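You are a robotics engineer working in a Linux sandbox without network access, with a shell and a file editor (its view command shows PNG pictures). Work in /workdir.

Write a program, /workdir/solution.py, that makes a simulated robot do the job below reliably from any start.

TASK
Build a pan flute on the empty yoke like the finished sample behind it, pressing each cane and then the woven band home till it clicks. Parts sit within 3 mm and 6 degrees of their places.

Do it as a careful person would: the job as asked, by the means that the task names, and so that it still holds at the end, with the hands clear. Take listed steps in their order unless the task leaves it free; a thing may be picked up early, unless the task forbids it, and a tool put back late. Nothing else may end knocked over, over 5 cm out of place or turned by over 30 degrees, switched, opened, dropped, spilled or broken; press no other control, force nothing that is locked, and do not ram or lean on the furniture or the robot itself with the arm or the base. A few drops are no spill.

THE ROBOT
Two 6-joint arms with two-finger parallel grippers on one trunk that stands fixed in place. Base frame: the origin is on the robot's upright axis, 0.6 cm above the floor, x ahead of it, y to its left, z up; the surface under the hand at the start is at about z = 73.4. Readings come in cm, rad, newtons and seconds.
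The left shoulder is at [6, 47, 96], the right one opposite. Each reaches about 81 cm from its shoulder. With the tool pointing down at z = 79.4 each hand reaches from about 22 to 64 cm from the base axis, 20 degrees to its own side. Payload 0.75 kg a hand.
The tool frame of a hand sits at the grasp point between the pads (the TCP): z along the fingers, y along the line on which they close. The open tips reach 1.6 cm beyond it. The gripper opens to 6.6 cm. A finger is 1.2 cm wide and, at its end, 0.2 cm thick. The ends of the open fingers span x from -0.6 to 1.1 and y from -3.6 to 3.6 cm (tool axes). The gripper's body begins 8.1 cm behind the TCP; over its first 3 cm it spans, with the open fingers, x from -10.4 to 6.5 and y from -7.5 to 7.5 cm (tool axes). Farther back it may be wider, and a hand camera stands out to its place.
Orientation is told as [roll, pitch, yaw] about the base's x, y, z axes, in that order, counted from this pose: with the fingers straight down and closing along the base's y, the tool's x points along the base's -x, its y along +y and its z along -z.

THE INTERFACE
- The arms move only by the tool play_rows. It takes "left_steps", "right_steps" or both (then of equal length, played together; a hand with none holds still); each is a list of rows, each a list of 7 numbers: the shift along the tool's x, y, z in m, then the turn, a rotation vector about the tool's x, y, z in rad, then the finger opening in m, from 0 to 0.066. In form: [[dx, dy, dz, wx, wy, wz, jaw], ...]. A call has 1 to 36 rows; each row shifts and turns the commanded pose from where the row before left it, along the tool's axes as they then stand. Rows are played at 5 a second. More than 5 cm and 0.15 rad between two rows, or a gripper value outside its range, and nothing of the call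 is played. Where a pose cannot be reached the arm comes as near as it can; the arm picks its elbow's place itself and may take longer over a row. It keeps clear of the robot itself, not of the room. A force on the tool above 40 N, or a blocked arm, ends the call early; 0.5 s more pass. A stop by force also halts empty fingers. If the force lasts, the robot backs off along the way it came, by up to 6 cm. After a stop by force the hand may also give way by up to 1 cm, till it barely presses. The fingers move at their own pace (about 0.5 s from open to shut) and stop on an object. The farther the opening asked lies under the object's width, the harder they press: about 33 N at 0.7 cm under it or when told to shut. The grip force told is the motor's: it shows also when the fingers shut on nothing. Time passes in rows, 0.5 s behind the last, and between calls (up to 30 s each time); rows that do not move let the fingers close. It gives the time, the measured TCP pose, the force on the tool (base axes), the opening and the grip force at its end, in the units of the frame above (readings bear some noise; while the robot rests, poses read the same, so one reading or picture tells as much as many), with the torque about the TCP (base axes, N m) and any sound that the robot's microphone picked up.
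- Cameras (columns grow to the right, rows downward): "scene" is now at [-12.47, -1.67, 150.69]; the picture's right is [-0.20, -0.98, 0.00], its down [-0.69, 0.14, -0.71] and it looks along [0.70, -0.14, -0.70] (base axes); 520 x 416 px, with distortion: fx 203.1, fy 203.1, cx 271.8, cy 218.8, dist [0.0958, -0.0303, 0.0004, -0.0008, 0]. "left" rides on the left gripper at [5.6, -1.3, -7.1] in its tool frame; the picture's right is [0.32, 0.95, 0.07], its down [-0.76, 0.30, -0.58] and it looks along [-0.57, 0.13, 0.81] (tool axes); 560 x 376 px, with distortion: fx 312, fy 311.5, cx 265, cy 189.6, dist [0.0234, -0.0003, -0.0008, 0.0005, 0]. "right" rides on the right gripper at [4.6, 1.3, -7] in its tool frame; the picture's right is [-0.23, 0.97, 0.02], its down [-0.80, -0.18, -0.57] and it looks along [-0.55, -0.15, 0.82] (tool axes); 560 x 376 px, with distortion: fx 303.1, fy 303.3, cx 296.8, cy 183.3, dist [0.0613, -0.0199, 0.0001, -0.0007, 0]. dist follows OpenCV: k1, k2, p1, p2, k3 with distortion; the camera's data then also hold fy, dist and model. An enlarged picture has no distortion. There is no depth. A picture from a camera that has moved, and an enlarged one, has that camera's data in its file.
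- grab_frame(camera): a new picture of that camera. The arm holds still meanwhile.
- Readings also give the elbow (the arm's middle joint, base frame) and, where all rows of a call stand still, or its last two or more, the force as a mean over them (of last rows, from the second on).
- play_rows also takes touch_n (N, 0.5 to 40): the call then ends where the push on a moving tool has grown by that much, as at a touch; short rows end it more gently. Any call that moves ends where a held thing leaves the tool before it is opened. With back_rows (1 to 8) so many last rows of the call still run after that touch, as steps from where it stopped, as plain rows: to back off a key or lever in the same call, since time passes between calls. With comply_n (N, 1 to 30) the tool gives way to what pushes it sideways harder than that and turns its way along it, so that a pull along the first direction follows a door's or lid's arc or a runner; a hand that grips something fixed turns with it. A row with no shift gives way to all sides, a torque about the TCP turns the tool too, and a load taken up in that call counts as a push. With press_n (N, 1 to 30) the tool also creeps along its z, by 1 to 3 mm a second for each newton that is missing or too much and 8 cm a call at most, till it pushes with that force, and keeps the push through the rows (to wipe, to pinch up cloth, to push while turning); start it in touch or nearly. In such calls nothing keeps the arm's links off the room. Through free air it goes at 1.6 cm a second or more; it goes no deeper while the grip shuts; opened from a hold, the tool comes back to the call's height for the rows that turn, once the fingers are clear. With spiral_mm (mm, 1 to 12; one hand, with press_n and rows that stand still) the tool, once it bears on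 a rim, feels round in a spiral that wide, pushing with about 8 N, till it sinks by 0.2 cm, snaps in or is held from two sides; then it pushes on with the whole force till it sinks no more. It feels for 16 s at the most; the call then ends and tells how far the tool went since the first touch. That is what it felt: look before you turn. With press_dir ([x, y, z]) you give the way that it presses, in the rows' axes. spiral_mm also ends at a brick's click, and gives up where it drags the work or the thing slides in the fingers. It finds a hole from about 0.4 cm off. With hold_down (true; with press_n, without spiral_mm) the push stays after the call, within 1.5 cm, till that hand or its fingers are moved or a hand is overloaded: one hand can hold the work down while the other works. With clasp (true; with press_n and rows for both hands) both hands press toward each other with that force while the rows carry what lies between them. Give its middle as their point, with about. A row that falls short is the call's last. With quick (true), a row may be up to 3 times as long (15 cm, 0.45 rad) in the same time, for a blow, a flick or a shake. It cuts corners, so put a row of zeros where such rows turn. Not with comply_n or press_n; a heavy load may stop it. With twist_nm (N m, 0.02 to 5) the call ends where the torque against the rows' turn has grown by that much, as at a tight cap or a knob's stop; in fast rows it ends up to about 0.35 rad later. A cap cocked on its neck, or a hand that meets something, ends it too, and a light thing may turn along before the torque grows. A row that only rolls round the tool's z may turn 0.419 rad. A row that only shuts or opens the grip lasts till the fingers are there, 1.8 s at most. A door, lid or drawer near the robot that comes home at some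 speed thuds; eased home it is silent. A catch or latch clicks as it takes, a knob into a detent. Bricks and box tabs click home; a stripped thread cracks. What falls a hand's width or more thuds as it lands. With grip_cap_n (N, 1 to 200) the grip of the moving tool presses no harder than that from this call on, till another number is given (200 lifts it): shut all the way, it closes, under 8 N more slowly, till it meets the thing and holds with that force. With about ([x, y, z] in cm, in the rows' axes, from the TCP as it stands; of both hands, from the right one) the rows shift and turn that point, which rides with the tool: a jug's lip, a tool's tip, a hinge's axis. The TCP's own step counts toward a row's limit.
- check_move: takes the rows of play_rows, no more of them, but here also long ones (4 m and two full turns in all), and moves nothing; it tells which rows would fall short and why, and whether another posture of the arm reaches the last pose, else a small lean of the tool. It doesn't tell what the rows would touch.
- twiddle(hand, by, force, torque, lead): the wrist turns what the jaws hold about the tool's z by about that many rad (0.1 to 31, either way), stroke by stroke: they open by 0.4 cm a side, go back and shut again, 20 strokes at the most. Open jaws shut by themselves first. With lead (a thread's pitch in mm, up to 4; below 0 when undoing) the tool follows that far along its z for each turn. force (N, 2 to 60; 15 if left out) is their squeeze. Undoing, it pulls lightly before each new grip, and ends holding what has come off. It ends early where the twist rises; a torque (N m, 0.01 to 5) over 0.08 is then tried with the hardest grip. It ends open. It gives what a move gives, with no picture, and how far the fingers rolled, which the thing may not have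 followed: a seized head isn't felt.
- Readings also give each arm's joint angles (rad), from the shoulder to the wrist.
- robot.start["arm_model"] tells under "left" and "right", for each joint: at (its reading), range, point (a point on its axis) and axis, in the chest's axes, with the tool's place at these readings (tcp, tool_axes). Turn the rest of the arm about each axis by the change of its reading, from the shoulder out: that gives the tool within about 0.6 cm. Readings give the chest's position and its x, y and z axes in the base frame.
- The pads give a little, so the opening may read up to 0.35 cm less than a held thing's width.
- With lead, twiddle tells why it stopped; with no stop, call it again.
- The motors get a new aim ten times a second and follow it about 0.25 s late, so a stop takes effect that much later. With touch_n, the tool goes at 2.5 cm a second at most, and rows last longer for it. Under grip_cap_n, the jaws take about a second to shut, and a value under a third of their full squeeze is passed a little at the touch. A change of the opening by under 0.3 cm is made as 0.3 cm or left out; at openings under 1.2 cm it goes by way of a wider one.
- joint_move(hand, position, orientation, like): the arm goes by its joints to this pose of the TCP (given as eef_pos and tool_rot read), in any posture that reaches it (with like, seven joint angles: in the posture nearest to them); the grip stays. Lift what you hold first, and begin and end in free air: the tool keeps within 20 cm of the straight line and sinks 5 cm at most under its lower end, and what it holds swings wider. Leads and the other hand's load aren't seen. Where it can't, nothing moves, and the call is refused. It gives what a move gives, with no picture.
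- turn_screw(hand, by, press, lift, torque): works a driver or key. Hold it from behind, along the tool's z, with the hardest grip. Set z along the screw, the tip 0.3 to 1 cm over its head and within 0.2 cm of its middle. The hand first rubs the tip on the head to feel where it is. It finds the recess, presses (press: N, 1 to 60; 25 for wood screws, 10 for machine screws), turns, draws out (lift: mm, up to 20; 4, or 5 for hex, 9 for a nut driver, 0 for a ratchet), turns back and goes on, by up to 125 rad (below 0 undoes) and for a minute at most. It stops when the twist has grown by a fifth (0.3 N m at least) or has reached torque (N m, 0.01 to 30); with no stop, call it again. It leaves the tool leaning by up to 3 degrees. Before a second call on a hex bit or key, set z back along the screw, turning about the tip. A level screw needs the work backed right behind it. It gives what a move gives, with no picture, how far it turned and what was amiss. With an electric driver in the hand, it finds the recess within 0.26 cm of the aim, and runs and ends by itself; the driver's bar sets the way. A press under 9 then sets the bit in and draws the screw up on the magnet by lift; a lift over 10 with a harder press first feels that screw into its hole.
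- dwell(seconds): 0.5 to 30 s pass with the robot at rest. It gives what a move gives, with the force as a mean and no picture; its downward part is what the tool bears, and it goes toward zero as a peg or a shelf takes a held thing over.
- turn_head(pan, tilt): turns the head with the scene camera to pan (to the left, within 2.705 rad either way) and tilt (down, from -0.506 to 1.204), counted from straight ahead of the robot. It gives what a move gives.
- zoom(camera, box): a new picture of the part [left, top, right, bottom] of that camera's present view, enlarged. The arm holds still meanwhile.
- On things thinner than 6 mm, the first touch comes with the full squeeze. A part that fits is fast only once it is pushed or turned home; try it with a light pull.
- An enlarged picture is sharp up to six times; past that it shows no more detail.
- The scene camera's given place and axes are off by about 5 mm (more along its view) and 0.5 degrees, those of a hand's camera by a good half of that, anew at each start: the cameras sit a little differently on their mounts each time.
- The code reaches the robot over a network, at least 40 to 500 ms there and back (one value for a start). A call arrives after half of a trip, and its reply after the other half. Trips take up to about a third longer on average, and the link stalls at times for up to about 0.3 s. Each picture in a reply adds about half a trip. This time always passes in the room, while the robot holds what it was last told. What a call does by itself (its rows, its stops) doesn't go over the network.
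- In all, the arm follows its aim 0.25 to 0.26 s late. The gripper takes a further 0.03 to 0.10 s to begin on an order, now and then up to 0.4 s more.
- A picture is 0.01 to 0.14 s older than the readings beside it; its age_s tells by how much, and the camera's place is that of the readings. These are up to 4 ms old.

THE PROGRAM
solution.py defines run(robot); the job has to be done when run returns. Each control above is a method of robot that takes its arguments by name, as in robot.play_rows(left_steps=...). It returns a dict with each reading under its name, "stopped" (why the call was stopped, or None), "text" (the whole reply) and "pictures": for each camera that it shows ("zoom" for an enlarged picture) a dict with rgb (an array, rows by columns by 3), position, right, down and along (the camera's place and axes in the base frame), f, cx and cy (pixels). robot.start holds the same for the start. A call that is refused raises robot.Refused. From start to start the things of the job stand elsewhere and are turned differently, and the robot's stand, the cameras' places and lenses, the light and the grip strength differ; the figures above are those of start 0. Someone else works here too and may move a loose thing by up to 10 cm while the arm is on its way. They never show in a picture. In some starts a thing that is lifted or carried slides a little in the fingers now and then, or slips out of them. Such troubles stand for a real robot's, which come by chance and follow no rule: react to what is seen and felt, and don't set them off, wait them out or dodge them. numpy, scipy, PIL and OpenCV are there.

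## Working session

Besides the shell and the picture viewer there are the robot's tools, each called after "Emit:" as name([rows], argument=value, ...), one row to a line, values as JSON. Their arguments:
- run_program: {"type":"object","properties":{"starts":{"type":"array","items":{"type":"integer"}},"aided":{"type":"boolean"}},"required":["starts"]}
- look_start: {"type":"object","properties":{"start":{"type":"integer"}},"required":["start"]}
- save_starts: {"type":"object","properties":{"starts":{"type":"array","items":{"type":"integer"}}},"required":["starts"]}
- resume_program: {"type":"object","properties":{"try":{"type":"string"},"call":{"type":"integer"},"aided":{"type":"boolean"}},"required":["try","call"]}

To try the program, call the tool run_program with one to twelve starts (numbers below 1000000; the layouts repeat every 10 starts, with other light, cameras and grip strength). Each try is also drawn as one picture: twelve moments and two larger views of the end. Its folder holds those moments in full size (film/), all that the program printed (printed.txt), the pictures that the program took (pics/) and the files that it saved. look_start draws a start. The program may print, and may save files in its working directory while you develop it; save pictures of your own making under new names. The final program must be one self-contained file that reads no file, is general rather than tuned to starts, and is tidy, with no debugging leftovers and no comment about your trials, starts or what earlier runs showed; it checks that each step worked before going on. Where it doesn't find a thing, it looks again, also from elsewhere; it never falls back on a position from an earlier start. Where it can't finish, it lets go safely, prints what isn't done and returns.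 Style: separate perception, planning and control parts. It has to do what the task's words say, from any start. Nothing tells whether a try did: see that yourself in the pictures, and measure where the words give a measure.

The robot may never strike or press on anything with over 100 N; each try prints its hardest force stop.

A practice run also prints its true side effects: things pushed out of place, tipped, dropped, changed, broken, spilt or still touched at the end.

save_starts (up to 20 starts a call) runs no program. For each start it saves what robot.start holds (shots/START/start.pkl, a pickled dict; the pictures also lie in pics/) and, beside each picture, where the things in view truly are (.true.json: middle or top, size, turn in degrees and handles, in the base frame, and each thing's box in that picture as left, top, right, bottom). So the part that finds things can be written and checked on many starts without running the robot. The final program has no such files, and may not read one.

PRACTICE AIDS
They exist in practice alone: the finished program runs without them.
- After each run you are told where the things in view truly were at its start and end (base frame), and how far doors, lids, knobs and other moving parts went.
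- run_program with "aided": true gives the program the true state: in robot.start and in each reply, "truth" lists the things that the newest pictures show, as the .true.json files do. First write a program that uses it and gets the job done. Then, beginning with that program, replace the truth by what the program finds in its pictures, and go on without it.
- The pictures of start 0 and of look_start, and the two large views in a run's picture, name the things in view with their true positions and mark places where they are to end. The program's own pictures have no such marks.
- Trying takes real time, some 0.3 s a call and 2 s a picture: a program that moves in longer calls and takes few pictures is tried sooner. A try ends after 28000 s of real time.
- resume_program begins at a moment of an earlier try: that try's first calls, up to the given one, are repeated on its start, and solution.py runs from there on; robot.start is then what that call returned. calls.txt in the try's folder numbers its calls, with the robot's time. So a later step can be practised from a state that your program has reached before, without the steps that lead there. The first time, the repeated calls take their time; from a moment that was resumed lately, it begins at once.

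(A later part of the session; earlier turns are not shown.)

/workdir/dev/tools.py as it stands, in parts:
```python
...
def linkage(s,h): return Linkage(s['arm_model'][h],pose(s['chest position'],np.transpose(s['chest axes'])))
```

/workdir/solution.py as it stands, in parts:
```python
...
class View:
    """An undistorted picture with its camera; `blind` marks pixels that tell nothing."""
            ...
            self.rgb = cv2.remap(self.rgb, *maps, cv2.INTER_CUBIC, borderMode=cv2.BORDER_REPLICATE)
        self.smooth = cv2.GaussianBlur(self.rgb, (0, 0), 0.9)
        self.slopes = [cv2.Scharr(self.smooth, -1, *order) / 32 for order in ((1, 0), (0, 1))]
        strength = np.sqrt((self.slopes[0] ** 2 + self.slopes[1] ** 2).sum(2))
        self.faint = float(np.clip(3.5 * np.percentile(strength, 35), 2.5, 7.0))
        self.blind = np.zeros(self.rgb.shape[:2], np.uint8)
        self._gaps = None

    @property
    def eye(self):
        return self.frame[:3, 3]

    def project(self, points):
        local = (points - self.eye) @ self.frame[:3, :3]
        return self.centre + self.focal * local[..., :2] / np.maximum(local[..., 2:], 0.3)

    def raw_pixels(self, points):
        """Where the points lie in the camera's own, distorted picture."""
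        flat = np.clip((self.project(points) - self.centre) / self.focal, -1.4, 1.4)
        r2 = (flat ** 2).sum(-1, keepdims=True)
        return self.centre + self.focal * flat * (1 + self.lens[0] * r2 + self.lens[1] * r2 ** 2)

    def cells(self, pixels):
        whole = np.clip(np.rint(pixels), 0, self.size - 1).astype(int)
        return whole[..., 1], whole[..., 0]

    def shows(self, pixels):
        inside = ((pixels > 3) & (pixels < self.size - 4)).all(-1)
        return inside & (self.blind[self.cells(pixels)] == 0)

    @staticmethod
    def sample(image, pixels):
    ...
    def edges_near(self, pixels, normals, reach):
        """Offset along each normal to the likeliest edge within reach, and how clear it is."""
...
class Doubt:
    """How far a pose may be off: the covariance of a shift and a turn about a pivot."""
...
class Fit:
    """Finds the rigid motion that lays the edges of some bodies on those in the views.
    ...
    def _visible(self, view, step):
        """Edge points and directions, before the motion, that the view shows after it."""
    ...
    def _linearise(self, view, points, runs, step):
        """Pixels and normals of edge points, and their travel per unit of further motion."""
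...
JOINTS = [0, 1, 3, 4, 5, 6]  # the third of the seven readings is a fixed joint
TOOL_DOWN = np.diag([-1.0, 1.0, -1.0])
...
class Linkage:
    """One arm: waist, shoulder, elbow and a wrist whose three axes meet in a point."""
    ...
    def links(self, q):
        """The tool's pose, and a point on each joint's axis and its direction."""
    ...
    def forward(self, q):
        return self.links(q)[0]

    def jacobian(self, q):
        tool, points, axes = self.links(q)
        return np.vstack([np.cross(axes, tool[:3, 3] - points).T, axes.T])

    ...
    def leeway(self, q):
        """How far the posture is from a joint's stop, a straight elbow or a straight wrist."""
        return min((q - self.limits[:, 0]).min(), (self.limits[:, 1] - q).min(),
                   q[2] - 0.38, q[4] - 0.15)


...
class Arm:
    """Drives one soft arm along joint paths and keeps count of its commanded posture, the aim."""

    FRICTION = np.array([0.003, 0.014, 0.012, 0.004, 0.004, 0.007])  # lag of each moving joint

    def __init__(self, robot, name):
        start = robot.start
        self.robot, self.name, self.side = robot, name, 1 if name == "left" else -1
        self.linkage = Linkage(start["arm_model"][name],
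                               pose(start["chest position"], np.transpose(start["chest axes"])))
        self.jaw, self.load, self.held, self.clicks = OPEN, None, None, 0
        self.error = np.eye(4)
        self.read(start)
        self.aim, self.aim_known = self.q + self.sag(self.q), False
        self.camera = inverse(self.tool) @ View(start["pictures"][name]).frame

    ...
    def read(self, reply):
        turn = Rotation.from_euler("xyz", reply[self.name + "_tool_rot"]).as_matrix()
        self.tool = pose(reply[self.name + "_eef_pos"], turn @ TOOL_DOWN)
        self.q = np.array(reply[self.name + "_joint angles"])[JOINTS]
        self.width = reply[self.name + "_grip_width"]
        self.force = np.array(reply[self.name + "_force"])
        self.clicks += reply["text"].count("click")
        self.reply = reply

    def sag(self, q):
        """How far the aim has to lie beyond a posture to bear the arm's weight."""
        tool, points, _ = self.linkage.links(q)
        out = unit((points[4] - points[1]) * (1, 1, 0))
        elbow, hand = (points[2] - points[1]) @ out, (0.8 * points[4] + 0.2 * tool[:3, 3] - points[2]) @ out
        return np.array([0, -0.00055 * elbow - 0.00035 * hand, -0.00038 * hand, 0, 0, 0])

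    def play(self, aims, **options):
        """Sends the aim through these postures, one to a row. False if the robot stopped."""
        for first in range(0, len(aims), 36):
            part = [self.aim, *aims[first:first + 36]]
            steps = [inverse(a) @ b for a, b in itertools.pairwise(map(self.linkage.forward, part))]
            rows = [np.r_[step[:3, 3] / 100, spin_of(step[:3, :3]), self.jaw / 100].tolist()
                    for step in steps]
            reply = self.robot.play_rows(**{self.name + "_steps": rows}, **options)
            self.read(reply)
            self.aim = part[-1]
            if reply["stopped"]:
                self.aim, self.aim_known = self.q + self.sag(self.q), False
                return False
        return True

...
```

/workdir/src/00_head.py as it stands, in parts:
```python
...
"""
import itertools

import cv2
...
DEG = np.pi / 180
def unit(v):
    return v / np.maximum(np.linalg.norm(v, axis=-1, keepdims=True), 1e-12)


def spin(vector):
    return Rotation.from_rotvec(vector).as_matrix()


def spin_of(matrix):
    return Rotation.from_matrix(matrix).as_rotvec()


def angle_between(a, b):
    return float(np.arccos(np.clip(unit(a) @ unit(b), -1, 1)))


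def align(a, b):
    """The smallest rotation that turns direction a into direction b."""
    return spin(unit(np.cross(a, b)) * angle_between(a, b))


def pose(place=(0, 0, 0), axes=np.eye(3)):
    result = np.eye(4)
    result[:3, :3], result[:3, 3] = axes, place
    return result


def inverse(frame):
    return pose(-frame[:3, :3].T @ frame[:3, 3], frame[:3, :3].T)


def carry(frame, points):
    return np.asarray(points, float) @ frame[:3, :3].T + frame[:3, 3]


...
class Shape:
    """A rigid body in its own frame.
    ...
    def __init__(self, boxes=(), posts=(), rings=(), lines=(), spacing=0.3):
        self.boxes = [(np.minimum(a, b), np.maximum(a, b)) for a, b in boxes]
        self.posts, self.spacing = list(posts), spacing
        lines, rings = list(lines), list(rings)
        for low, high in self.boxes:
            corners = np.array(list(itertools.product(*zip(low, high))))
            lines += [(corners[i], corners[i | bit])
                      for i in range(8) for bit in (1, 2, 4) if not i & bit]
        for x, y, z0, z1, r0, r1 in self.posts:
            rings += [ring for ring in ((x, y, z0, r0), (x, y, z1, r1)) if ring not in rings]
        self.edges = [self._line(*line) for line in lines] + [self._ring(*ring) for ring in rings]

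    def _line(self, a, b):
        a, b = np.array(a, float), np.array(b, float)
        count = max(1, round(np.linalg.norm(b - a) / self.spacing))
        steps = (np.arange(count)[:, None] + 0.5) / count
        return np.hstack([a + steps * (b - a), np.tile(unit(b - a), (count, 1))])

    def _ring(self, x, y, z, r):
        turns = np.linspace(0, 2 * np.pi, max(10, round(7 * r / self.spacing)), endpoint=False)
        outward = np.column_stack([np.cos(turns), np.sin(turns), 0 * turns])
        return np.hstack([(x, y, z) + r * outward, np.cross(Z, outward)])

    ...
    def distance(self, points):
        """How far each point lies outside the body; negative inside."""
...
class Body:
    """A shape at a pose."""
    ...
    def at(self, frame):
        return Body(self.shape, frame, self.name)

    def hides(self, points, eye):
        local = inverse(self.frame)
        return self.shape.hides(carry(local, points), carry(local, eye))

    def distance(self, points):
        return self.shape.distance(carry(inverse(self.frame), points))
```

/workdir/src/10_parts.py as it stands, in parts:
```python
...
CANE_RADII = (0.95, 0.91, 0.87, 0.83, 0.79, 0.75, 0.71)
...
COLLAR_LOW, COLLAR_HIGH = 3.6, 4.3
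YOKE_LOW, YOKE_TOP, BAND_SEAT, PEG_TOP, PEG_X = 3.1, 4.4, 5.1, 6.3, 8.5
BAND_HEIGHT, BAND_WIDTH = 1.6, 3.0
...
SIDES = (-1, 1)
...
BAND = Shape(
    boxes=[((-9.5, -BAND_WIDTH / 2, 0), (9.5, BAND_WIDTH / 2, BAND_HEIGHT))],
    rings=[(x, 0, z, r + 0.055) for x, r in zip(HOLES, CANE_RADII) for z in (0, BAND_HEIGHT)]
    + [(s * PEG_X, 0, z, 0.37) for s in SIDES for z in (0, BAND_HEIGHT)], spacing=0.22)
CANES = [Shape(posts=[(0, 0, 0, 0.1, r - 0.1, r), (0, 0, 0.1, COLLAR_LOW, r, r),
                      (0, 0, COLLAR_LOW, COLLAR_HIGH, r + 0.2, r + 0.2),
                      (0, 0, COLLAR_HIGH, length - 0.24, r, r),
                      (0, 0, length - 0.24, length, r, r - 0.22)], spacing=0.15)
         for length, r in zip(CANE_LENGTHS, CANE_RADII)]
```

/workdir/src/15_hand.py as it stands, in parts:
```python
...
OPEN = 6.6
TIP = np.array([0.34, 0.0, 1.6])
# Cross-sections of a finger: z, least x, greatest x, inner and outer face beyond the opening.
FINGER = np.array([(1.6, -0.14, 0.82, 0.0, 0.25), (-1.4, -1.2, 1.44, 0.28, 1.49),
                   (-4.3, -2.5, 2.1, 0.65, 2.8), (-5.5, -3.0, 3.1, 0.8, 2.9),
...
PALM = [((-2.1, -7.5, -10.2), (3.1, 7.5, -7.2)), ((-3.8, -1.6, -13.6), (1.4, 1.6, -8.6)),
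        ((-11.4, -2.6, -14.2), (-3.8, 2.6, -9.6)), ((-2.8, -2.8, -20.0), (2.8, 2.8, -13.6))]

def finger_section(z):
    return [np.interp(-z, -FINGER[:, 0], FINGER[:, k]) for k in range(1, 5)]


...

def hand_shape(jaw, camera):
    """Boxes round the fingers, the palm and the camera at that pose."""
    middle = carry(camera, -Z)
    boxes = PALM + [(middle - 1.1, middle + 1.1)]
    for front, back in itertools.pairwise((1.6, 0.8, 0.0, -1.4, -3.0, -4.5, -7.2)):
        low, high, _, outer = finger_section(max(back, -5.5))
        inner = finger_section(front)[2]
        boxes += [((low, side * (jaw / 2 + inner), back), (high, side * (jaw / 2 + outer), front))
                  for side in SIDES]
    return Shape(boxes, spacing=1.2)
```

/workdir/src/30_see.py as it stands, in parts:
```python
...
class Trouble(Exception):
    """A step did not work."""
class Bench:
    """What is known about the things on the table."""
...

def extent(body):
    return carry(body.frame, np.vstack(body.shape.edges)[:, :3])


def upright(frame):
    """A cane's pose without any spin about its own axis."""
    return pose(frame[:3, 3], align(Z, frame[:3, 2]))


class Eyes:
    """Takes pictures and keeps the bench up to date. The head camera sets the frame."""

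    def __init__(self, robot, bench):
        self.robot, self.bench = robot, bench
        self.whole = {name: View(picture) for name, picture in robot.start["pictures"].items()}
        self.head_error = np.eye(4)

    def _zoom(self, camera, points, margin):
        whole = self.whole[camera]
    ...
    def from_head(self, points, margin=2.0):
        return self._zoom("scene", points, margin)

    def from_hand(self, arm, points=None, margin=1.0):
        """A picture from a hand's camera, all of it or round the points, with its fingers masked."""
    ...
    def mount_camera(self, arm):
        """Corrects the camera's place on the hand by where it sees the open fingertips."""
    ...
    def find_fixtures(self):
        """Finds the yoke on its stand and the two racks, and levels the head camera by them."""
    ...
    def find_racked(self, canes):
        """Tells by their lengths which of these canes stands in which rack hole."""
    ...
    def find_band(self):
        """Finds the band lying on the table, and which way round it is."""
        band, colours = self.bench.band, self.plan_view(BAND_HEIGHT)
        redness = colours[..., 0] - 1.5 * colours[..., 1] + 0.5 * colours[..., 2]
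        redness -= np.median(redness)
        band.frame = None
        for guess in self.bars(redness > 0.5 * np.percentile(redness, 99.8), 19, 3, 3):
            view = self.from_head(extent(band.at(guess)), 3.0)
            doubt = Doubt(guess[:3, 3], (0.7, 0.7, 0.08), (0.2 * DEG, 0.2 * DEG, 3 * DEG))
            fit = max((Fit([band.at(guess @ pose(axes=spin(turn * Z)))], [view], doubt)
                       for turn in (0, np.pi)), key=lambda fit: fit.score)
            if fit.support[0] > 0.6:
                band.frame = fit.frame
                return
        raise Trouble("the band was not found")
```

View /workdir/runs/009_start7/film.png

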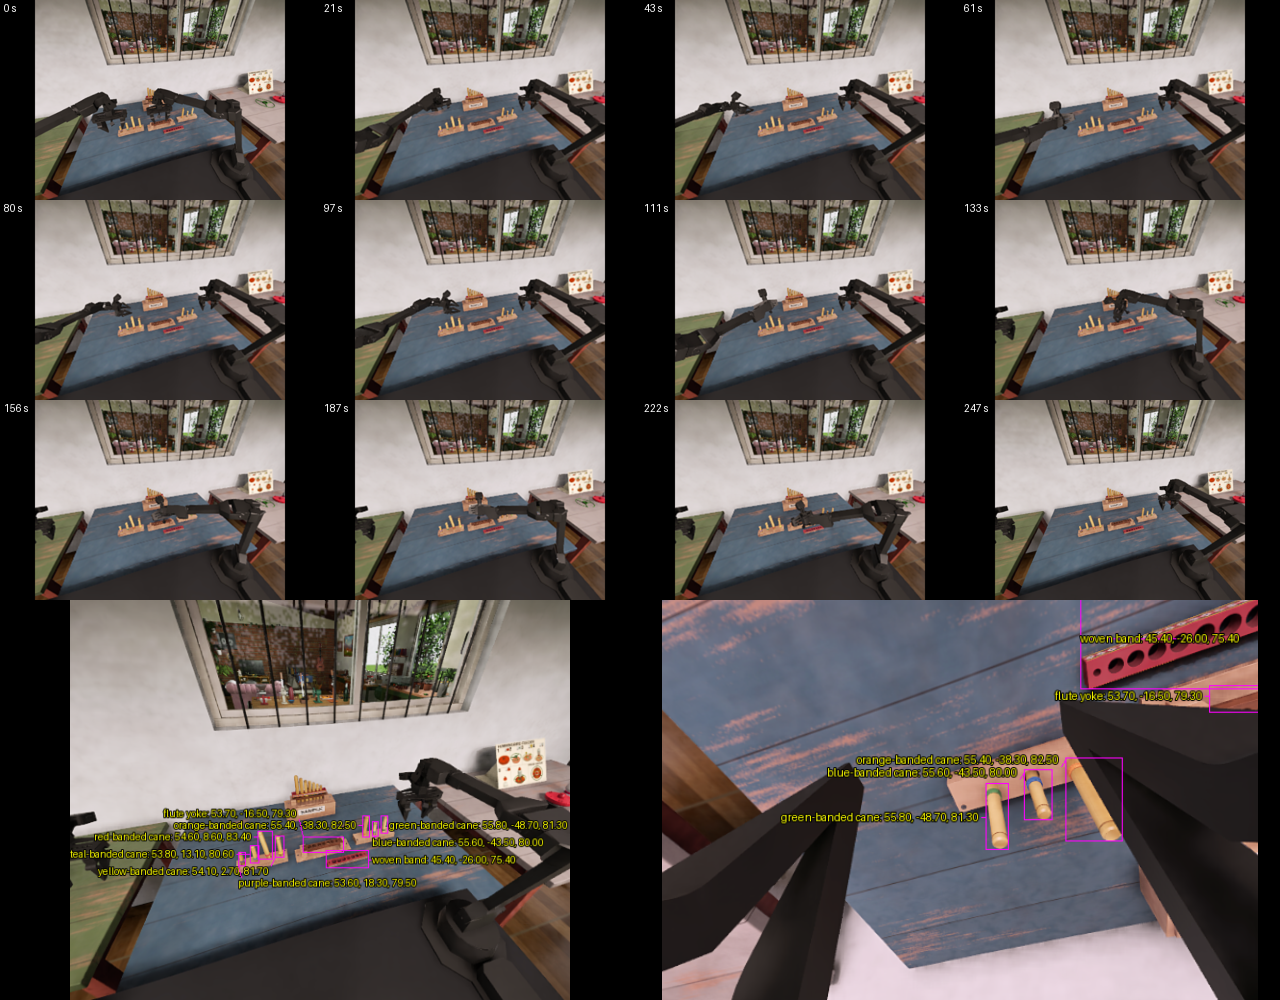

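```bash
cd /workdir
python3 - <<'EOF'
import re
p='/workdir/src/00_head.py'; s=open(p).read()
s=s.replace("import itertools\n","import functools\nimport itertools\n")
s=s.replace('''        self.edges = [self._line(*line) for line in lines] + [self._ring(*ring) for ring in rings]
''','''        self.edges = [self._line(*line) for line in lines] + [self._ring(*ring) for ring in rings]
        self.points = np.vstack(self.edges)[:, :3]
        self.low, self.high = self.points.min(0), self.points.max(0)
''')
s=s.replace('''    def hides(self, points, eye):
        local = inverse(self.frame)''','''    @property
    def middle(self):
        return carry(self.frame, (self.shape.low + self.shape.high) / 2)

    @property
    def corners(self):
        return carry(self.frame, list(itertools.product(*zip(self.shape.low, self.shape.high))))

    def spine(self, count=9):
        """Points along the body's longest axis, and its radius round them."""
        half = (self.shape.high - self.shape.low) / 2
        radius, way = np.median(half), self.frame[:3, half.argmax()]
        return self.middle + np.linspace(-1, 1, count)[:, None] * (half.max() - 0.6 * radius) * way, radius

    def hides(self, points, eye):
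        local = inverse(self.frame)''')
open(p,'w').write(s)

p='/workdir/src/10_parts.py'; s=open(p).read()
s=s.replace("(0, 0, 0, 0.1, r - 0.1, r), (0, 0, 0.1, COLLAR_LOW, r, r),","(0, 0, 0, COLLAR_LOW, r, r),")
open(p,'w').write(s)

p='/workdir/src/15_hand.py'; s=open(p).read()
s=s.replace('''TIP = np.array([0.34, 0.0, 1.6])
''','''TIP = np.array([0.34, 0.0, 1.6])
PINCH = np.array([0.3, 0.0, 0.7])
''')
s=s.replace('''def hand_shape(jaw, camera):
    """Boxes round the fingers, the palm and the camera at that pose."""
    middle = carry(camera, -Z)
    boxes = PALM + [(middle - 1.1, middle + 1.1)]''','''@functools.cache
def hand_shape(jaw, camera):
    """Boxes round the fingers, the palm and a camera at that place."""
    boxes = PALM + [(np.subtract(camera, 1.0), np.add(camera, 1.0))]''')
s=s.replace('''def finger_section(z):''','''FOREARM = Shape(posts=[(0, 0, -3, 33, 3.5, 3.5)], spacing=3)


def finger_section(z):''').replace(")]\n\n\nFOREARM",")]\nFOREARM")
open(p,'w').write(s)
EOF
cat > src/50_plan.py <<'EOF'
# ======================================================================================
# Planning: grips, viewpoints and routes
# ======================================================================================

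STAND_OFF = 5.0
GRIP_ROOM, RELEASE_ROOM = 2.0, 0.7


def hold_at(point, lean, heading=0.0, pinch=PINCH):
    """A hand that pinches the point with level jaws, leaning back from upright, its camera below."""
    return pose(point, spin(heading * Z) @ spin(-lean * Y) @ TOOL_DOWN) @ pose(-pinch)


class Planner:
    """Chooses poses by a rating that is 1 with ample room and 0 at a touch or a joint's stop."""

    def __init__(self, bench, arms, head):
        self.bench, self.arms, self.head = bench, arms, head

    def clearance(self, arm, q, jaw, things, loaded=False):
        """The least gap from the arm in this posture to the table and the things."""
        tool, joints, _ = arm.linkage.links(q)
        hand = Body(arm.shape(jaw), tool @ arm.error)
        balls = [(carry(hand.frame, hand.shape.points), 0.04 * np.linalg.norm(hand.shape.points - TIP, axis=1)),
                 (np.linspace(joints[2], joints[4], 9), 4.5)]
        if loaded:
            balls.append(arm.load.at(hand.frame @ arm.held).spine())
        points = np.vstack([centres for centres, _ in balls])
        radii = np.concatenate([np.broadcast_to(radius, len(centres)) for centres, radius in balls])
        gap = (points[:, 2] - radii).min() - self.bench.table
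        for body in things:
            size = np.linalg.norm(body.shape.high - body.shape.low) / 2
            near = np.linalg.norm(points - body.middle, axis=1) < size + radii + min(gap, 4.0)
            if near.any():
                spine, radius = body.spine()
                gap = min(gap, (body.distance(points[near]) - radii[near]).min())
                if radius < 1.2:
                    gap = min(gap, hand.distance(spine).min() - radius + 0.2)
        return min(gap, 4.0)

    def rate(self, arm, hands, jaw, but=(), floor=0.0):
        """The worst rating of these poses of the hand; it gives up once that is under the floor."""
        postures, rating = [], 1.0
        for hand in hands:
            postures.append(arm.posture(hand))
            rating = -1.0 if postures[-1] is None else min(rating, arm.linkage.leeway(postures[-1]) / 0.35)
            if rating <= floor:
                return rating
        for q in postures:
            rating = min(rating, self.clearance(arm, q, jaw, self.bench.things(but)) / 0.8)
            if rating <= floor:
                break
        return rating

    def turns(self, part, frame):
        """The poses of a part that cannot be told from this one."""
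        if part is self.bench.band:
            return [frame]
        if abs(frame[2, 2]) < 0.7:
            across = unit(np.cross(Z, frame[:3, 2]))
            return [pose(frame[:3, 3], np.column_stack([np.cross(across, frame[:3, 2]), across, frame[:3, 2]]))]
        axes = align(Z, frame[:3, 2]) @ self.bench.yoke.frame[:3, :3]
        return [pose(frame[:3, 3], axes @ spin(turn * DEG * Z)) for turn in range(-20, 201, 10)]

    def holds(self, part):
        """Poses of a hand on the part, in the part's frame, the most favoured first."""
        if part is self.bench.band:
            return [hold_at((side * x, 0, 1.15), lean * DEG, (side > 0) * np.pi, PINCH + 0.25 * Z)
                    for x in (3.0, 5.0, 7.0, 8.5, 0.0) for lean in (35, 42, 25, 47, 5) for side in SIDES]
        length = part.shape.high[2]
        heights = sorted({min(height, length - 1.2) for height in (7.8, 10.5)})
        return [hold_at(height * Z, lean * DEG) for height in heights for lean in (60, 70, 50)]

    def taking(self, arm, part, frame, hold):
        """The best pose of the hand to take the part there by this hold, with its rating."""
        best = 0.0, None
        for turned in self.turns(part, frame):
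            hand = turned @ hold
            hands = [pose(0.45 * Z) @ hand, hand @ pose(-STAND_OFF * Z), pose(5 * Z) @ hand]
            rating = self.rate(arm, hands, girth(part) + GRIP_ROOM, [part], best[0])
            if rating > best[0]:
                rating *= 1 - 0.03 * np.abs(arm.posture(hands[0])[3])
                best = max(best, (rating, hand), key=lambda option: option[0])
        return best

    def placing(self, arm, part, frame, hold):
        """The best turn of the part to bring it down there by this hold, with its rating."""
        best = 0.0, None
        threaded = part is self.bench.band and frame[2, 3] > self.bench.table + YOKE_TOP
        spine = part.at(frame).spine()[0]
        for turned in self.turns(part, frame):
            hand = turned @ hold
            hands = [pose(rise * Z) @ hand for rise in ((0, 6, 14) if threaded else (0.45, 6))]
            rating = self.rate(arm, hands + [hand @ pose(-3 * Z)], girth(part) + RELEASE_ROOM, [part], best[0])
            if rating > best[0]:
                rating *= 1 - 0.5 * Body(arm.shape(girth(part)), hand).hides(spine, self.head).mean()
                best = max(best, (rating, turned), key=lambda option: option[0])
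        return best

    def transfer(self, arm, part, source, goal, enough=0.6):
        """The hand's pose to take the part at the source so that it can go to the goal, rated."""
        best = 0.0, None
        for hold in self.holds(part):
            rating, hand = self.taking(arm, part, source, hold)
            if rating > best[0]:
                rating = min(rating, self.placing(arm, part, goal, hold)[0])
                best = max(best, (rating, hand), key=lambda option: option[0])
            if best[0] > enough:
                break
        return best

    def free_spots(self, part):
        """Poses for the part on the bare table before the yoke, where both arms may reach it."""
        stand = self.bench.stand.frame
        turns = (0, 30, -30, 60, -60, 90, -90) if part is self.bench.band else (0,)
        for turn, ahead, aside in itertools.product(turns, (-14, -19), (0, 8, -8, 16, -16)):
            place = carry(stand, ahead * Y) * (1, 0.4, 1) + aside * Y
            spot = part.at(pose(place, stand[:3, :3] @ spin(turn * DEG * Z)))
            if min(body.distance(spot.spine()[0]).min() for body in self.bench.things([part])) > 5:
                yield spot.frame

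    def relay(self, builder, part):
        """An arm, its pose to take the part, and a spot where the builder can take it in turn."""
        best = 0.0, None
        for spot in self.free_spots(part):
            onward = self.transfer(builder, part, spot, self.bench.seat(part))[0]
            for arm in self.arms if onward > best[0] else ():
                rating, hand = self.transfer(arm, part, part.frame, spot)
                best = max(best, (min(rating, onward), (arm, hand, spot)), key=lambda option: option[0])
                if rating > 0.5 and onward > 0.2:
                    return best
        return best

    def viewpoint(self, arm, point):
        """A posture in which the hand's camera sees the point on the yoke from low and aside."""
        best, yoke = (0.0, None), self.bench.yoke
        marks = np.vstack([yoke.spine()[0], yoke.spine()[0] + 8 * Z])
        for aside, away, rise in itertools.product((36, 44, 28), (27, 32, 23), (20, 28)):
            along = yoke.frame[:3, :3] @ spin(-arm.side * aside * DEG * Z) @ spin(-rise * DEG * X) @ Y
            right = unit(np.cross(Z, along))
            camera = pose(point - away * along, np.column_stack([right, np.cross(along, right), along]))
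            hand = camera @ inverse(arm.camera)
            q = arm.posture(hand)
            if q is not None:
                rating = min(1.0, arm.linkage.leeway(q) / 0.2, self.clearance(arm, q, OPEN, self.bench.things()) / 3)
                rating *= 1 - Body(arm.shape(OPEN), hand).hides(marks, self.head).mean()
                best = max(best, (rating, q), key=lambda option: round(option[0], 1))
        if best[1] is None:
            raise Trouble("no place to watch the yoke from")
        return best[1]

    def route(self, arm, goal):
        """Postures that lead to the goal clear of everything, or None."""
        things = self.bench.things([arm.load])
        things += [body for other in self.arms if other is not arm for body in other.bodies()]

        def gap(q):
            return self.clearance(arm, q, arm.width, things, arm.load is not None)

        ends = [(arm.linkage.forward(q)[:3, 3], gap(q)) for q in (arm.q, goal)]

        def clear(q):
            place = arm.linkage.forward(q)[:3, 3]
            need = min(2.5, *(room - 0.5 + 0.2 * np.linalg.norm(place - end) for end, room in ends))
            return (q > arm.linkage.limits[:, 0]).all() and gap(q) > need

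        lifts = [np.array([0, -up - back, 2 * back, 0, 0, 0]) for up in (0, 0.12, 0.25, 0.45) for back in (0, 0.2)]
        for first, last in sorted(itertools.product(lifts, lifts), key=lambda pair: np.abs(pair).sum()):
            path = [arm.q + first, goal + last, goal]
            if ends[1][1] > 0 and all(map(clear, arm.paced(path, 3.0))):
                return path
        return None


EOF
cat > src/60_arm.py <<'EOF'
# ======================================================================================
# Control: one arm
# ======================================================================================

class Arm:
    """Drives one soft arm along joint paths and keeps count of its commanded posture, the aim.

    error: the hand's true pose in the frame of the tool as read; held: the load's pose in the hand;
    drag: to which side friction holds each joint back, from -1 to 1.
    """

    FRICTION = np.array([0.0048, 0.013, 0.0085, 0.0025, 0.002, 0.004])  # lag of each moving joint
    STIFFNESS = np.array([60, 240, 230, 75, 80, 15]) * 100.0  # N cm / rad

    def __init__(self, robot, name):
        start = robot.start
        self.robot, self.name, self.side = robot, name, 1 if name == "left" else -1
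        self.linkage = Linkage(start["arm_model"][name],
                               pose(start["chest position"], np.transpose(start["chest axes"])))
        self.rest = self.linkage.posture(pose(self.linkage.shoulder + (30, 0, 8), TOOL_DOWN))
        self.jaw, self.load, self.held, self.clicks, self.error = OPEN, None, None, 0, np.eye(4)
        self.read(start)
        self.aim, self.drag = self.q + self.sag(self.q), np.zeros(6)
        turn = Rotation.from_euler("xyz", start[name + "_tool_rot"]).as_matrix()
        self.camera = inverse(pose(start[name + "_eef_pos"], turn @ TOOL_DOWN)) @ View(start["pictures"][name]).frame

    @property
    def hand(self):
        return self.tool @ self.error

    def seen_at(self, hand):
        self.error = inverse(self.tool) @ hand

    def posture(self, hand):
        return self.linkage.posture(hand @ inverse(self.error))

    def shape(self, jaw):
        return hand_shape(round(jaw, 1), tuple(carry(self.camera, -1.1 * Z).round(1)))

    def bodies(self):
        joints = self.linkage.links(self.q)[1]
        return [Body(self.shape(self.width), self.hand),
                Body(FOREARM, pose(joints[2], align(Z, joints[4] - joints[2])))]

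    def read(self, reply):
        self.q = np.array(reply[self.name + "_joint angles"])[JOINTS]
        self.tool = self.linkage.forward(self.q)
        self.width = reply[self.name + "_grip_width"]
        self.force = np.array(reply[self.name + "_force"])
        self.clicks += reply["text"].count("click")
        self.reply = reply
        if self.load:
            self.load.frame = self.hand @ self.held

    def sag(self, q):
        """How far the aim has to lie beyond a posture to bear the arm's weight."""
        tool, points, _ = self.linkage.links(q)
        out = unit((points[4] - points[1]) * (1, 1, 0))
        elbow, hand = (points[2] - points[1]) @ out, (0.8 * points[4] + 0.2 * tool[:3, 3] - points[2]) @ out
        return np.array([0, -0.00055 * elbow - 0.00035 * hand, -0.00038 * hand, 0, 0, 0])

    def play(self, aims):
        """Sends the aim through these postures, one to a row."""
        rows = []
        for a, b in itertools.pairwise([self.aim, *aims]):
            between = np.linspace(a, b, int(self.span(a, b) / 4.4) + 2)
            for before, after in itertools.pairwise(map(self.linkage.forward, between)):
                step = inverse(before) @ after
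                rows.append(np.r_[step[:3, 3] / 100, spin_of(step[:3, :3]), self.jaw / 100].tolist())
        self.aim = aims[-1]
        for first in range(0, len(rows), 36):
            reply = self.robot.play_rows(**{self.name + "_steps": rows[first:first + 36]})
            self.read(reply)
            if reply["stopped"]:
                self.aim, self.drag = self.q + self.sag(self.q), np.zeros(6)
                raise Trouble(f"the {self.name} arm stopped: {reply['stopped']}")

    def span(self, a, b):
        """The length of the way between two postures, with turns counted as travel."""
        rates = np.array([self.linkage.jacobian(q) @ (b - a) for q in (a, (a + b) / 2, b)])
        return max(np.linalg.norm(rates[:, :3], axis=1).max(), 30 * np.linalg.norm(rates[:, 3:], axis=1).max(),
                   20 * np.abs(b - a).max(), 1e-6)

    def paced(self, postures, pace):
        """The path from here through these postures, cut into steps that ease in and out."""
        corners = np.array([self.q, *postures])
        marks = np.cumsum([0.0] + [self.span(a, b) for a, b in itertools.pairwise(corners)])
        count = int(np.ceil(marks[-1] / pace)) + 2
        speeds = np.minimum(np.minimum(np.arange(count), np.arange(count)[::-1]) + 1, 3)
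        stops = np.cumsum(speeds) / speeds.sum() * marks[-1]
        return list(np.column_stack([np.interp(stops, marks, joint) for joint in corners.T]))

    def steps(self, postures):
        """Goes through these postures, leading each joint by its sag and its friction."""
        bias, aims = self.aim - self.q - self.sag(self.q) - self.FRICTION * self.drag, []
        for before, q in itertools.pairwise([self.q, *postures]):
            self.drag = np.clip(self.drag + (q - before) / 0.001, -1, 1)
            aims.append(q + self.sag(q) + self.FRICTION * self.drag + bias)
        self.play(aims)

    def follow(self, postures, pace=3.5):
        self.steps(self.paced(postures, pace))

    def line_to(self, hand):
        """Postures along the straight way of the hand to this pose."""
        step = inverse(self.hand) @ hand
        shares = np.linspace(0, 1, int(np.linalg.norm(step[:3, 3]) / 1.2) + 2)[1:]
        postures = [self.posture(self.hand @ pose(share * step[:3, 3], spin(share * spin_of(step[:3, :3]))))
                    for share in shares]
        if postures[-1] is None:
            raise Trouble(f"the {self.name} arm cannot reach there")
        return [q for q in postures if q is not None]

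    def slide(self, hand, pace=1.2):
        self.follow(self.line_to(hand), pace)

    def land(self, hand, way):
        """Comes to a pose nearby with a short run-up along the way, so that friction acts alike each time."""
        goal = self.line_to(hand)[-1]
        rates = np.linalg.solve(self.linkage.jacobian(goal), np.r_[way, 0, 0, 0])
        behind = goal - 0.3 * rates - np.sign(rates) * (0.4 * self.FRICTION + 0.003)
        self.steps(self.paced([behind], 1.2) + list(np.linspace(behind, goal, 4)))

    def bear(self, point, force):
        """The lead of the aim that makes the hand push with this force at that point."""
        wrench = np.r_[force, np.cross(point - self.hand[:3, 3], force)]
        return self.linkage.jacobian(self.q).T @ wrench / self.STIFFNESS

    def reset_aim(self):
        """Sets the aim anew by the robot's own joint move, which takes an absolute pose."""
        aim = self.q + self.sag(self.q)
        tool = self.linkage.forward(aim)
        angles = Rotation.from_matrix(tool[:3, :3] @ TOOL_DOWN).as_euler("xyz")
        self.read(self.robot.joint_move(hand=self.name, position=tool[:3, 3].tolist(),
                                        orientation=angles.tolist(), like=np.insert(aim, 2, 0).tolist()))
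        self.aim, self.drag = aim, np.zeros(6)

    def grip(self, jaw):
        self.jaw = min(jaw, OPEN)
        self.play([self.aim] * 2)


EOF
python3 - <<'EOF'
p='/workdir/src/30_see.py'; s=open(p).read()
s=s.replace('''def extent(body):
    return carry(body.frame, np.vstack(body.shape.edges)[:, :3])


def upright(frame):
    """A cane's pose without any spin about its own axis."""
    return pose(frame[:3, 3], align(Z, frame[:3, 2]))
''','''def girth(part):
    """The width of a cane or of the band between the jaws."""
    return BAND_WIDTH if part.shape is BAND else 2 * CANE_RADII[CANES.index(part.shape)]
''')
s=s.replace("extent(band.at(guess))","band.at(guess).corners")
s=s.replace('''    def __init__(self, robot, bench):
        self.robot, self.bench = robot, bench''','''    def __init__(self, robot, bench, arms):
        self.robot, self.bench, self.arms = robot, bench, arms''').replace("        self.head_error = np.eye(4)\n","")
s=s.rstrip('\n')+'''

    def screens(self, but, viewer=None):
        """All that may stand between a camera and the bodies left out."""
        return self.bench.things(but) + [body for arm in self.arms if arm is not viewer for body in arm.bodies()]

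    def find_hand(self, arm, bodies):
        """Corrects where the hand is by how its camera sees these bodies, and gives that view."""
        view = self.from_hand(arm)
        fit = Fit(bodies, [view], Doubt(arm.hand[:3, 3], 0.7, 2.5 * DEG), self.screens(bodies, arm), tries=12000)
        if fit.support[0] < 0.45:
            raise Trouble(f"the {arm.name} camera does not see what it should")
        arm.seen_at(inverse(fit.motion) @ arm.hand)
        view.frame = arm.hand @ arm.camera
        return view

    def sight(self, arm, part):
        """Finds a part, with its surroundings, from the hand that is about to take it."""
        view = self.find_hand(arm, [body for body in self.bench.things() if body.distance(part.spine()[0]).min() < 7])
        fit = Fit([part], [view], Doubt(part.middle, 0.15, DEG), self.screens([part], arm), tries=1000)
        if fit.support[0] < 0.5:
            raise Trouble(f"the {part.name} is not where it was")
        part.frame = fit.frame

    def check_load(self, arm):
        """Finds how the load sits in the fingers, by the hand's own camera."""
        doubt = Doubt(carry(arm.hand, PINCH), (0.3, 0.1, 0.3), (1.5 * DEG, 4 * DEG, 1.5 * DEG), arm.hand[:3, :3])
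        fit = Fit([arm.load], [self.from_hand(arm)], doubt)
        if fit.support[0] > 0.5:
            arm.load.frame, arm.held = fit.frame, inverse(arm.hand) @ fit.frame

    def watch(self, arm, watcher=None, wide=False):
        """Finds the load from the head and, at the yoke, from the other hand too."""
        part, bench = arm.load, self.bench
        points = part.corners if watcher is None else np.vstack([part.corners, part.at(bench.seat(part)).corners])
        views = [self.from_head(points, 2.0)]
        if watcher:
            views.append(self.from_hand(watcher, points, 2.0 if wide else 0.7))
            for view in views:
                for bodies, shift, turn in (([bench.yoke, bench.stand], 0.1, 0.3), ([bench.yoke], 0.06, 0.15)):
                    fit = Fit(bodies, [view], Doubt(bench.yoke.middle, shift, turn * DEG),
                              self.screens(bodies, watcher), tries=300)
                    view.frame = inverse(fit.motion) @ view.frame
            watcher.seen_at(views[1].frame @ inverse(watcher.camera))
        for shift, turn, tries in ((0.25, 1.0, 2000), (0.9, 4.0, 12000))[wide:]:
            fit = Fit([part], views, Doubt(arm.hand[:3, 3], shift, turn * DEG), self.screens([part], watcher), tries)
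            if min(fit.support) > 0.45:
                part.frame = fit.frame
                arm.seen_at(fit.frame @ inverse(arm.held))
                return
        raise Trouble(f"the {part.name} is not seen in the hand")


'''
open(p,'w').write(s)
EOF
cat > src/70_job.py <<'EOF'
# ======================================================================================
# Control: the job
# ======================================================================================

def raised(frame, height):
    return pose(height * Z) @ frame


class Job:
    """The arm nearer the yoke builds. The other passes it the far parts and lends its camera."""

    def __init__(self, robot):
        self.bench, self.arms = Bench(), [Arm(robot, name) for name in ("left", "right")]
        self.eyes = Eyes(robot, self.bench, self.arms)
        self.planner = Planner(self.bench, self.arms, self.eyes.whole["scene"].eye)
        self.builder = self.helper = self.post = None

    def survey(self):
        for arm in self.arms:
            arm.follow([arm.q - (0, 0.1, 0, 0, 0, 0), arm.rest])
            arm.reset_aim()
            self.eyes.mount_camera(arm)
        self.eyes.find_fixtures()
        self.eyes.find_racked(self.bench.canes)
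        self.eyes.find_band()
        self.builder, self.helper = sorted(
            self.arms, key=lambda arm: np.linalg.norm(arm.linkage.shoulder - self.bench.yoke.middle))

    def travel(self, arm, goal):
        """Takes the arm to a posture, sending the other one to rest if that is in the way."""
        if goal is None:
            raise Trouble(f"the {arm.name} arm cannot reach there")
        other = self.arms[arm is self.arms[0]]
        route = self.planner.route(arm, goal)
        if route is None and np.abs(other.q - other.rest).max() > 0.1:
            self.travel(other, other.rest)
            route = self.planner.route(arm, goal)
        if route is None:
            raise Trouble(f"no clear way for the {arm.name} arm")
        arm.follow(route)

    def pick(self, arm, part, hand):
        hold = inverse(part.frame) @ hand
        arm.jaw = girth(part) + GRIP_ROOM
        self.travel(arm, arm.posture(hand @ pose(-STAND_OFF * Z)))
        for gap in (1.5, 0.0):
            self.eyes.sight(arm, part)
            arm.slide(part.frame @ hold @ pose(-gap * Z))
        for _ in range(3):
            if np.linalg.norm((part.frame @ hold - arm.hand)[:3, 3]) < 0.15:
                break
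            arm.land(part.frame @ hold, hand[:3, 2])
        arm.grip(0.0)
        if not -0.5 < arm.width - girth(part) < 0.25:
            raise Trouble(f"the grip missed the {part.name}")
        arm.load, arm.held = part, inverse(arm.hand) @ part.frame
        arm.slide(raised(arm.hand, 4.5))
        self.eyes.check_load(arm)

    def placing(self, arm, frame):
        turned = self.planner.placing(arm, arm.load, frame, inverse(arm.held))[1]
        if turned is None:
            raise Trouble(f"the {arm.load.name} cannot be placed by this grip")
        return turned

    def release(self, arm):
        part, arm.load = arm.load, None
        arm.grip(girth(part) + RELEASE_ROOM)
        arm.slide(arm.hand @ pose(-4 * Z))

    def put(self, arm, spot):
        """Stands the load on the table."""
        spot = self.placing(arm, spot)
        self.travel(arm, arm.posture(raised(spot, 3.5) @ inverse(arm.held)))
        for wide, height in ((True, 1.5), (False, 0.8)):
            self.eyes.watch(arm, wide=wide)
            arm.land(raised(spot, height) @ inverse(arm.held), -Z)
        self.touch_down(arm, 2.5)
        self.release(arm)

    def touch_down(self, arm, most):
        """Lowers the hand in short steps till it falls behind them."""
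        top = arm.hand[2, 3]
        for depth in np.arange(0.25, most, 0.25):
            arm.slide(raised(arm.hand, -0.25))
            if arm.hand[2, 3] - (top - depth) > 0.22:
                return
        raise Trouble("nothing was felt under the hand")

    def post_helper(self):
        """Brings the helper's camera to where it watches the yoke."""
        if self.post is None or np.abs(self.helper.q - self.post).max() > 0.01:
            self.helper.jaw = OPEN
            self.travel(self.helper, self.planner.viewpoint(self.helper, self.bench.yoke.middle + 4 * Z))
            self.eyes.find_hand(self.helper, [self.bench.yoke, self.bench.stand, *self.bench.seated])
            self.post = self.helper.q

    def insert(self, cane):
        arm = self.builder
        seat = self.placing(arm, self.bench.seat(cane))
        mouth, back = raised(seat, COLLAR_LOW), -arm.side * self.bench.yoke.frame[:3, 0]
        way = -Z - 0.05 * back
        self.travel(arm, arm.posture(pose(2.5 * back + 3.5 * Z) @ mouth @ inverse(arm.held)))
        self.eyes.watch(arm, self.helper, wide=True)
        arm.land(pose(0.5 * back + 0.9 * Z) @ mouth @ inverse(arm.held), way)
        for _ in range(12):
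            self.eyes.watch(arm, self.helper)
            miss = inverse(mouth) @ cane.frame
            if np.linalg.norm(miss[:2, 3]) > 0.03 or angle_between(miss[:3, 2], Z) > DEG:
                arm.land(raised(mouth, 0.4) @ inverse(arm.held), way)
                continue
            arm.slide(raised(arm.hand, -miss[2, 3] - 0.55), 0.2)
            self.eyes.watch(arm, self.helper)
            if (inverse(mouth) @ cane.frame)[2, 3] < -0.2:
                return seat
            arm.slide(raised(arm.hand, 1.0))
        raise Trouble(f"the {cane.name} does not go into its hole")


EOF
cat > dev/dbg.py <<'EOF'
# ---- development instrumentation ----
import pickle,time,traceback
np.set_printoptions(precision=2,suppress=True,linewidth=220)
LOGF=open('dbg.txt','w'); NCALL=[0]
def log(*a): print(f'[{NCALL[0]}]',*a,file=LOGF); LOGF.flush()
def extra(r): return ' | '.join(l for l in r['text'].split('\n') if l and not l.startswith(('left','right','chest','head','clock')))
class Rec:
    def __init__(s,robot): s._r=robot; s.start=robot.start; s.Refused=robot.Refused; s.clock=0
    def __getattr__(s,n):
        f=getattr(s._r,n)
        def g(**k):
            r=f(**k); NCALL[0]+=1; s.last=r
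            if 'clock' in r: s.clock=r['clock']
            if n in('play_rows','joint_move','dwell') and extra(r): log('   TEXT',extra(r)[:260])
            return r
        return g
def _draw(fit,k):
    v=fit.views[k]; S=2; im=cv2.resize(np.clip(v.rgb,0,255).astype('u1'),None,fx=S,fy=S,interpolation=cv2.INTER_CUBIC)
    P,T=fit._visible(v,fit.step)
    if len(P)>1:
        px,n,_=fit._linearise(v,P,T,fit.step); o,c=v.edges_near(px,n,1.5)
        for p,oo,cc in zip(px,o,c):
            q=np.rint(((p+.5)*S-.5)*8).astype(int); cv2.circle(im,(int(q[0]),int(q[1])),7,(0,255,0) if cc>0 and abs(oo)<1 else (255,0,255),-1,cv2.LINE_AA,3)
    return im[:,:,::-1]
_F=Fit.__init__; NFIT=[0]
def _init(s,*a,**k):
    import sys
    _F(s,*a,**k); who=sys._getframe(1).f_code.co_name
    if who in('<listcomp>','find_racked','find_fixtures','<genexpr>'): return
    NFIT[0]+=1
    log('    fit',NFIT[0],who,s.bodies[0].name,len(s.bodies),'sup',np.array(s.support),s.counts,'step',s.step[:3],s.step[3:]/DEG)
    if s.bodies[0].name or who!='watch' or len(s.bodies)==1:
        for k in range(len(s.views)): cv2.imwrite(f'f{NFIT[0]:04d}_{k}.jpg',_draw(s,k),[cv2.IMWRITE_JPEG_QUALITY,80])
Fit.__init__=_init
def wrap(cls,name,after=None):
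    f=getattr(cls,name)
    def g(s,*a,**k):
        if after is None: log('>',name,*[getattr(x,'name','') for x in a],'t=%.0f'%JOB[0].eyes.robot.clock if JOB else '')
        r=f(s,*a,**k)
        if after: after(s,r,*a,**k)
        return r
    setattr(cls,name,g)
JOB=[]
for _n,_f in list(vars(Job).items()):
    if callable(_f) and not _n.startswith('_') and not isinstance(_f,staticmethod) and _n not in('placing',): wrap(Job,_n)
def _mv(tag):
    def f(s,r,hand,*a,**k): log('  ',tag,s.name,'to',hand[:3,3],'miss mm',10*(s.hand-hand)[:3,3],'deg',spin_of(s.hand[:3,:3]@hand[:3,:3].T)/DEG,'F',s.force.round(0),'w',s.width)
    return f
wrap(Arm,'slide',_mv('slide')); wrap(Arm,'land',_mv('land'))
wrap(Arm,'grip',lambda s,r,j:log('   grip',s.name,round(j,2),'->',s.width,s.reply[s.name+'_gripper_force']))
def _w(s,r,arm,watcher=None,*a,**k):
    m=inverse(s.bench.seat(arm.load))@arm.load.frame
    log('   WATCH mm',10*m[:3,3],'tilt',m[:2,2]/DEG,'yaw %.1f'%(np.arctan2(m[1,0],m[0,0])/DEG),'err',arm.error[:3,3],spin_of(arm.error[:3,:3])/DEG)
wrap(Eyes,'watch',_w)
def _t(s,r,arm,part,src,goal,*a,**k):
    if r[1] is None: log('   transfer',arm.name,part.name,'none'); return
    z=r[1][:3,2]; log('   transfer',arm.name,part.name,'%.2f'%r[0],'at',carry(inverse(src)@r[1],PINCH),'lean %.0f az %.0f'%(np.arccos(-z[2])/DEG,np.arctan2(z[1],z[0])/DEG),'q',arm.posture(r[1]))
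wrap(Planner,'transfer',_t)
def snapshot(job,name):
    r=job.eyes.robot
    for o in (job.eyes,*job.arms): o.robot=None
    class P(pickle.Pickler):
        def persistent_id(s,o):
            for k,v in SHARED().items():
                if o is v: return k
    P(open(f'snap_{NCALL[0]:03d}_{name}.pkl','wb')).dump(job)
    for o in (job.eyes,*job.arms): o.robot=r
    log('SNAP',name)
@functools.cache
def SHARED():
    d={k:v for k,v in globals().items() if isinstance(v,(type,Shape))}; d.update({f'cane{i}':c for i,c in enumerate(CANES)}); return d
def restore(robot,data,n):
    import io
    class U(pickle.Unpickler):
        def persistent_load(s,k): return SHARED()[k]
    job=U(io.BytesIO(data)).load(); NCALL[0]=n
    for o in (job.eyes,*job.arms): o.robot=robot
    JOB[:]=[job]; return job
EOF
cat src/*.py dev/dbg.py - > solution.py <<'EOF'
def run(robot):
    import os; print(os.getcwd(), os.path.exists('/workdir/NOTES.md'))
    robot=Rec(robot); job=Job(robot); JOB.append(job)
    try:
        job.survey(); b=job.bench; arm=job.builder
        snapshot(job,'survey')
        for cane in b.canes[::-arm.side]:
            t=time.process_time(); rating,hand=job.planner.transfer(arm,cane,cane.frame,b.seat(cane)); log('plan time',time.process_time()-t)
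            if rating>0.5: break
        job.post_helper()
        job.pick(arm,cane,hand); snapshot(job,'picked')
        seat=job.insert(cane); snapshot(job,'in')
        for i in range(9):
            arm.slide(raised(arm.hand,-0.4),0.2)
        job.eyes.watch(arm,job.helper); snapshot(job,'down')
        for i in range(7):
            h=arm.hand; arm.play(list(np.linspace(arm.aim,arm.aim+arm.bear(cane.frame[:3,3],-4*Z),4)[1:])); log('press',10*(arm.hand-h)[:3,3],arm.force,arm.clicks)
            if arm.clicks: break
        job.eyes.watch(arm,job.helper)
    except Exception: log(traceback.format_exc()); print(traceback.format_exc()[-300:])
EOF
```

```text
(no output)
```

Emit:
run_program(starts=[0,25], aided=true)

```text
start 0: the program ran to its end; ended at 51 s after 29 calls; force stops 0; side effects: flute cane is still touched; picture: runs/010_start0/film.png
truly, at the start (base frame, cm): red-banded cane middle [52.4, 9.4, 82.2], turned -91.0 degrees; orange-banded cane middle [52.5, 19.8, 81.3], turned -91.0 degrees; yellow-banded cane middle [52.0, -36.8, 80.5], turned -91.0 degrees; green-banded cane middle [51.9, -42.0, 80.1], turned -91.0 degrees; teal-banded cane middle [52.5, 14.6, 79.4], turned -91.0 degrees; blue-banded cane middle [51.9, -47.2, 78.8], turned -91.0 degrees; purple-banded cane middle [52.4, 4.2, 78.3], turned -91.0 degrees; woven band middle [34.4, -28.9, 74.2], turned 87.0 degrees; flute yoke middle [51.2, -15.0, 78.1], turned -91.0 degrees
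truly, at the end (base frame, cm): red-banded cane middle [51.4, -11.2, 89.8], turned -92.0 degrees; orange-banded cane middle [52.5, 19.8, 81.3], turned -91.0 degrees; yellow-banded cane middle [52.0, -36.8, 80.5], turned -91.0 degrees; green-banded cane middle [51.9, -42.0, 80.1], turned -91.0 degrees; teal-banded cane middle [52.5, 14.6, 79.4], turned -91.0 degrees; blue-banded cane middle [51.9, -47.2, 78.8], turned -91.0 degrees; purple-banded cane middle [52.4, 4.2, 78.3], turned -91.0 degrees; woven band middle [34.4, -28.9, 74.2], turned 87.0 degrees; flute yoke middle [51.2, -15.0, 78.1], turned -91.0 degrees; finished sample flute middle [80.2, -15.3, 91.6], turned -91.0 degrees
/workdir/runs/010_start0 True
watch(arm, self.helper, wide=True)
    ~~~~~~~~~~~~~~~^^^^^^^^^^^^^^^^^^^^^^^^^^^^^
  File "solution.py", line 1248, in g
    r=f(s,*a,**k)
  File "solution.py", line 702, in watch
    raise Trouble(f"the {part.name} is not seen in the hand")
<run_path>.Trouble: the red cane is not seen in the hand

start 25: the program ran to its end; ended at 37 s after 20 calls; force stops 0; side effects: none; picture: runs/010_start25/film.png
truly, at the start (base frame, cm): red-banded cane middle [61.5, 30.1, 82.2], turned -90.0 degrees; orange-banded cane middle [61.5, 40.5, 81.3], turned -90.0 degrees; yellow-banded cane middle [61.5, 35.3, 80.5], turned -90.0 degrees; green-banded cane middle [61.5, 45.7, 80.1], turned -90.0 degrees; teal-banded cane middle [61.7, -16.1, 79.5], turned -90.0 degrees; blue-banded cane middle [61.7, -10.9, 78.9], turned -90.0 degrees; purple-banded cane middle [61.7, -21.3, 78.3], turned -90.0 degrees; woven band middle [39.3, -3.1, 74.3], turned -131.0 degrees
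truly, at the end (base frame, cm): red-banded cane middle [61.5, 30.1, 82.2], turned -90.0 degrees; orange-banded cane middle [61.5, 40.5, 81.3], turned -90.0 degrees; yellow-banded cane middle [61.5, 35.3, 80.5], turned -90.0 degrees; green-banded cane middle [61.5, 45.7, 80.1], turned -90.0 degrees; blue-banded cane middle [61.7, -10.9, 78.9], turned -90.0 degrees; woven band middle [39.3, -3.1, 74.3], turned -131.0 degrees; flute yoke middle [60.6, 10.9, 78.2], turned -90.0 degrees; finished sample flute middle [89.6, 11.0, 91.6], turned -90.0 degrees
/workdir/runs/010_start25 True
ght
    view = self.find_hand(arm, [body for body in self.bench.things() if body.distance(part.spine()[0]).min() < 7])
  File "solution.py", line 663, in find_hand
    raise Trouble(f"the {arm.name} camera does not see what it should")
<run_path>.Trouble: the left camera does not see what it should
```

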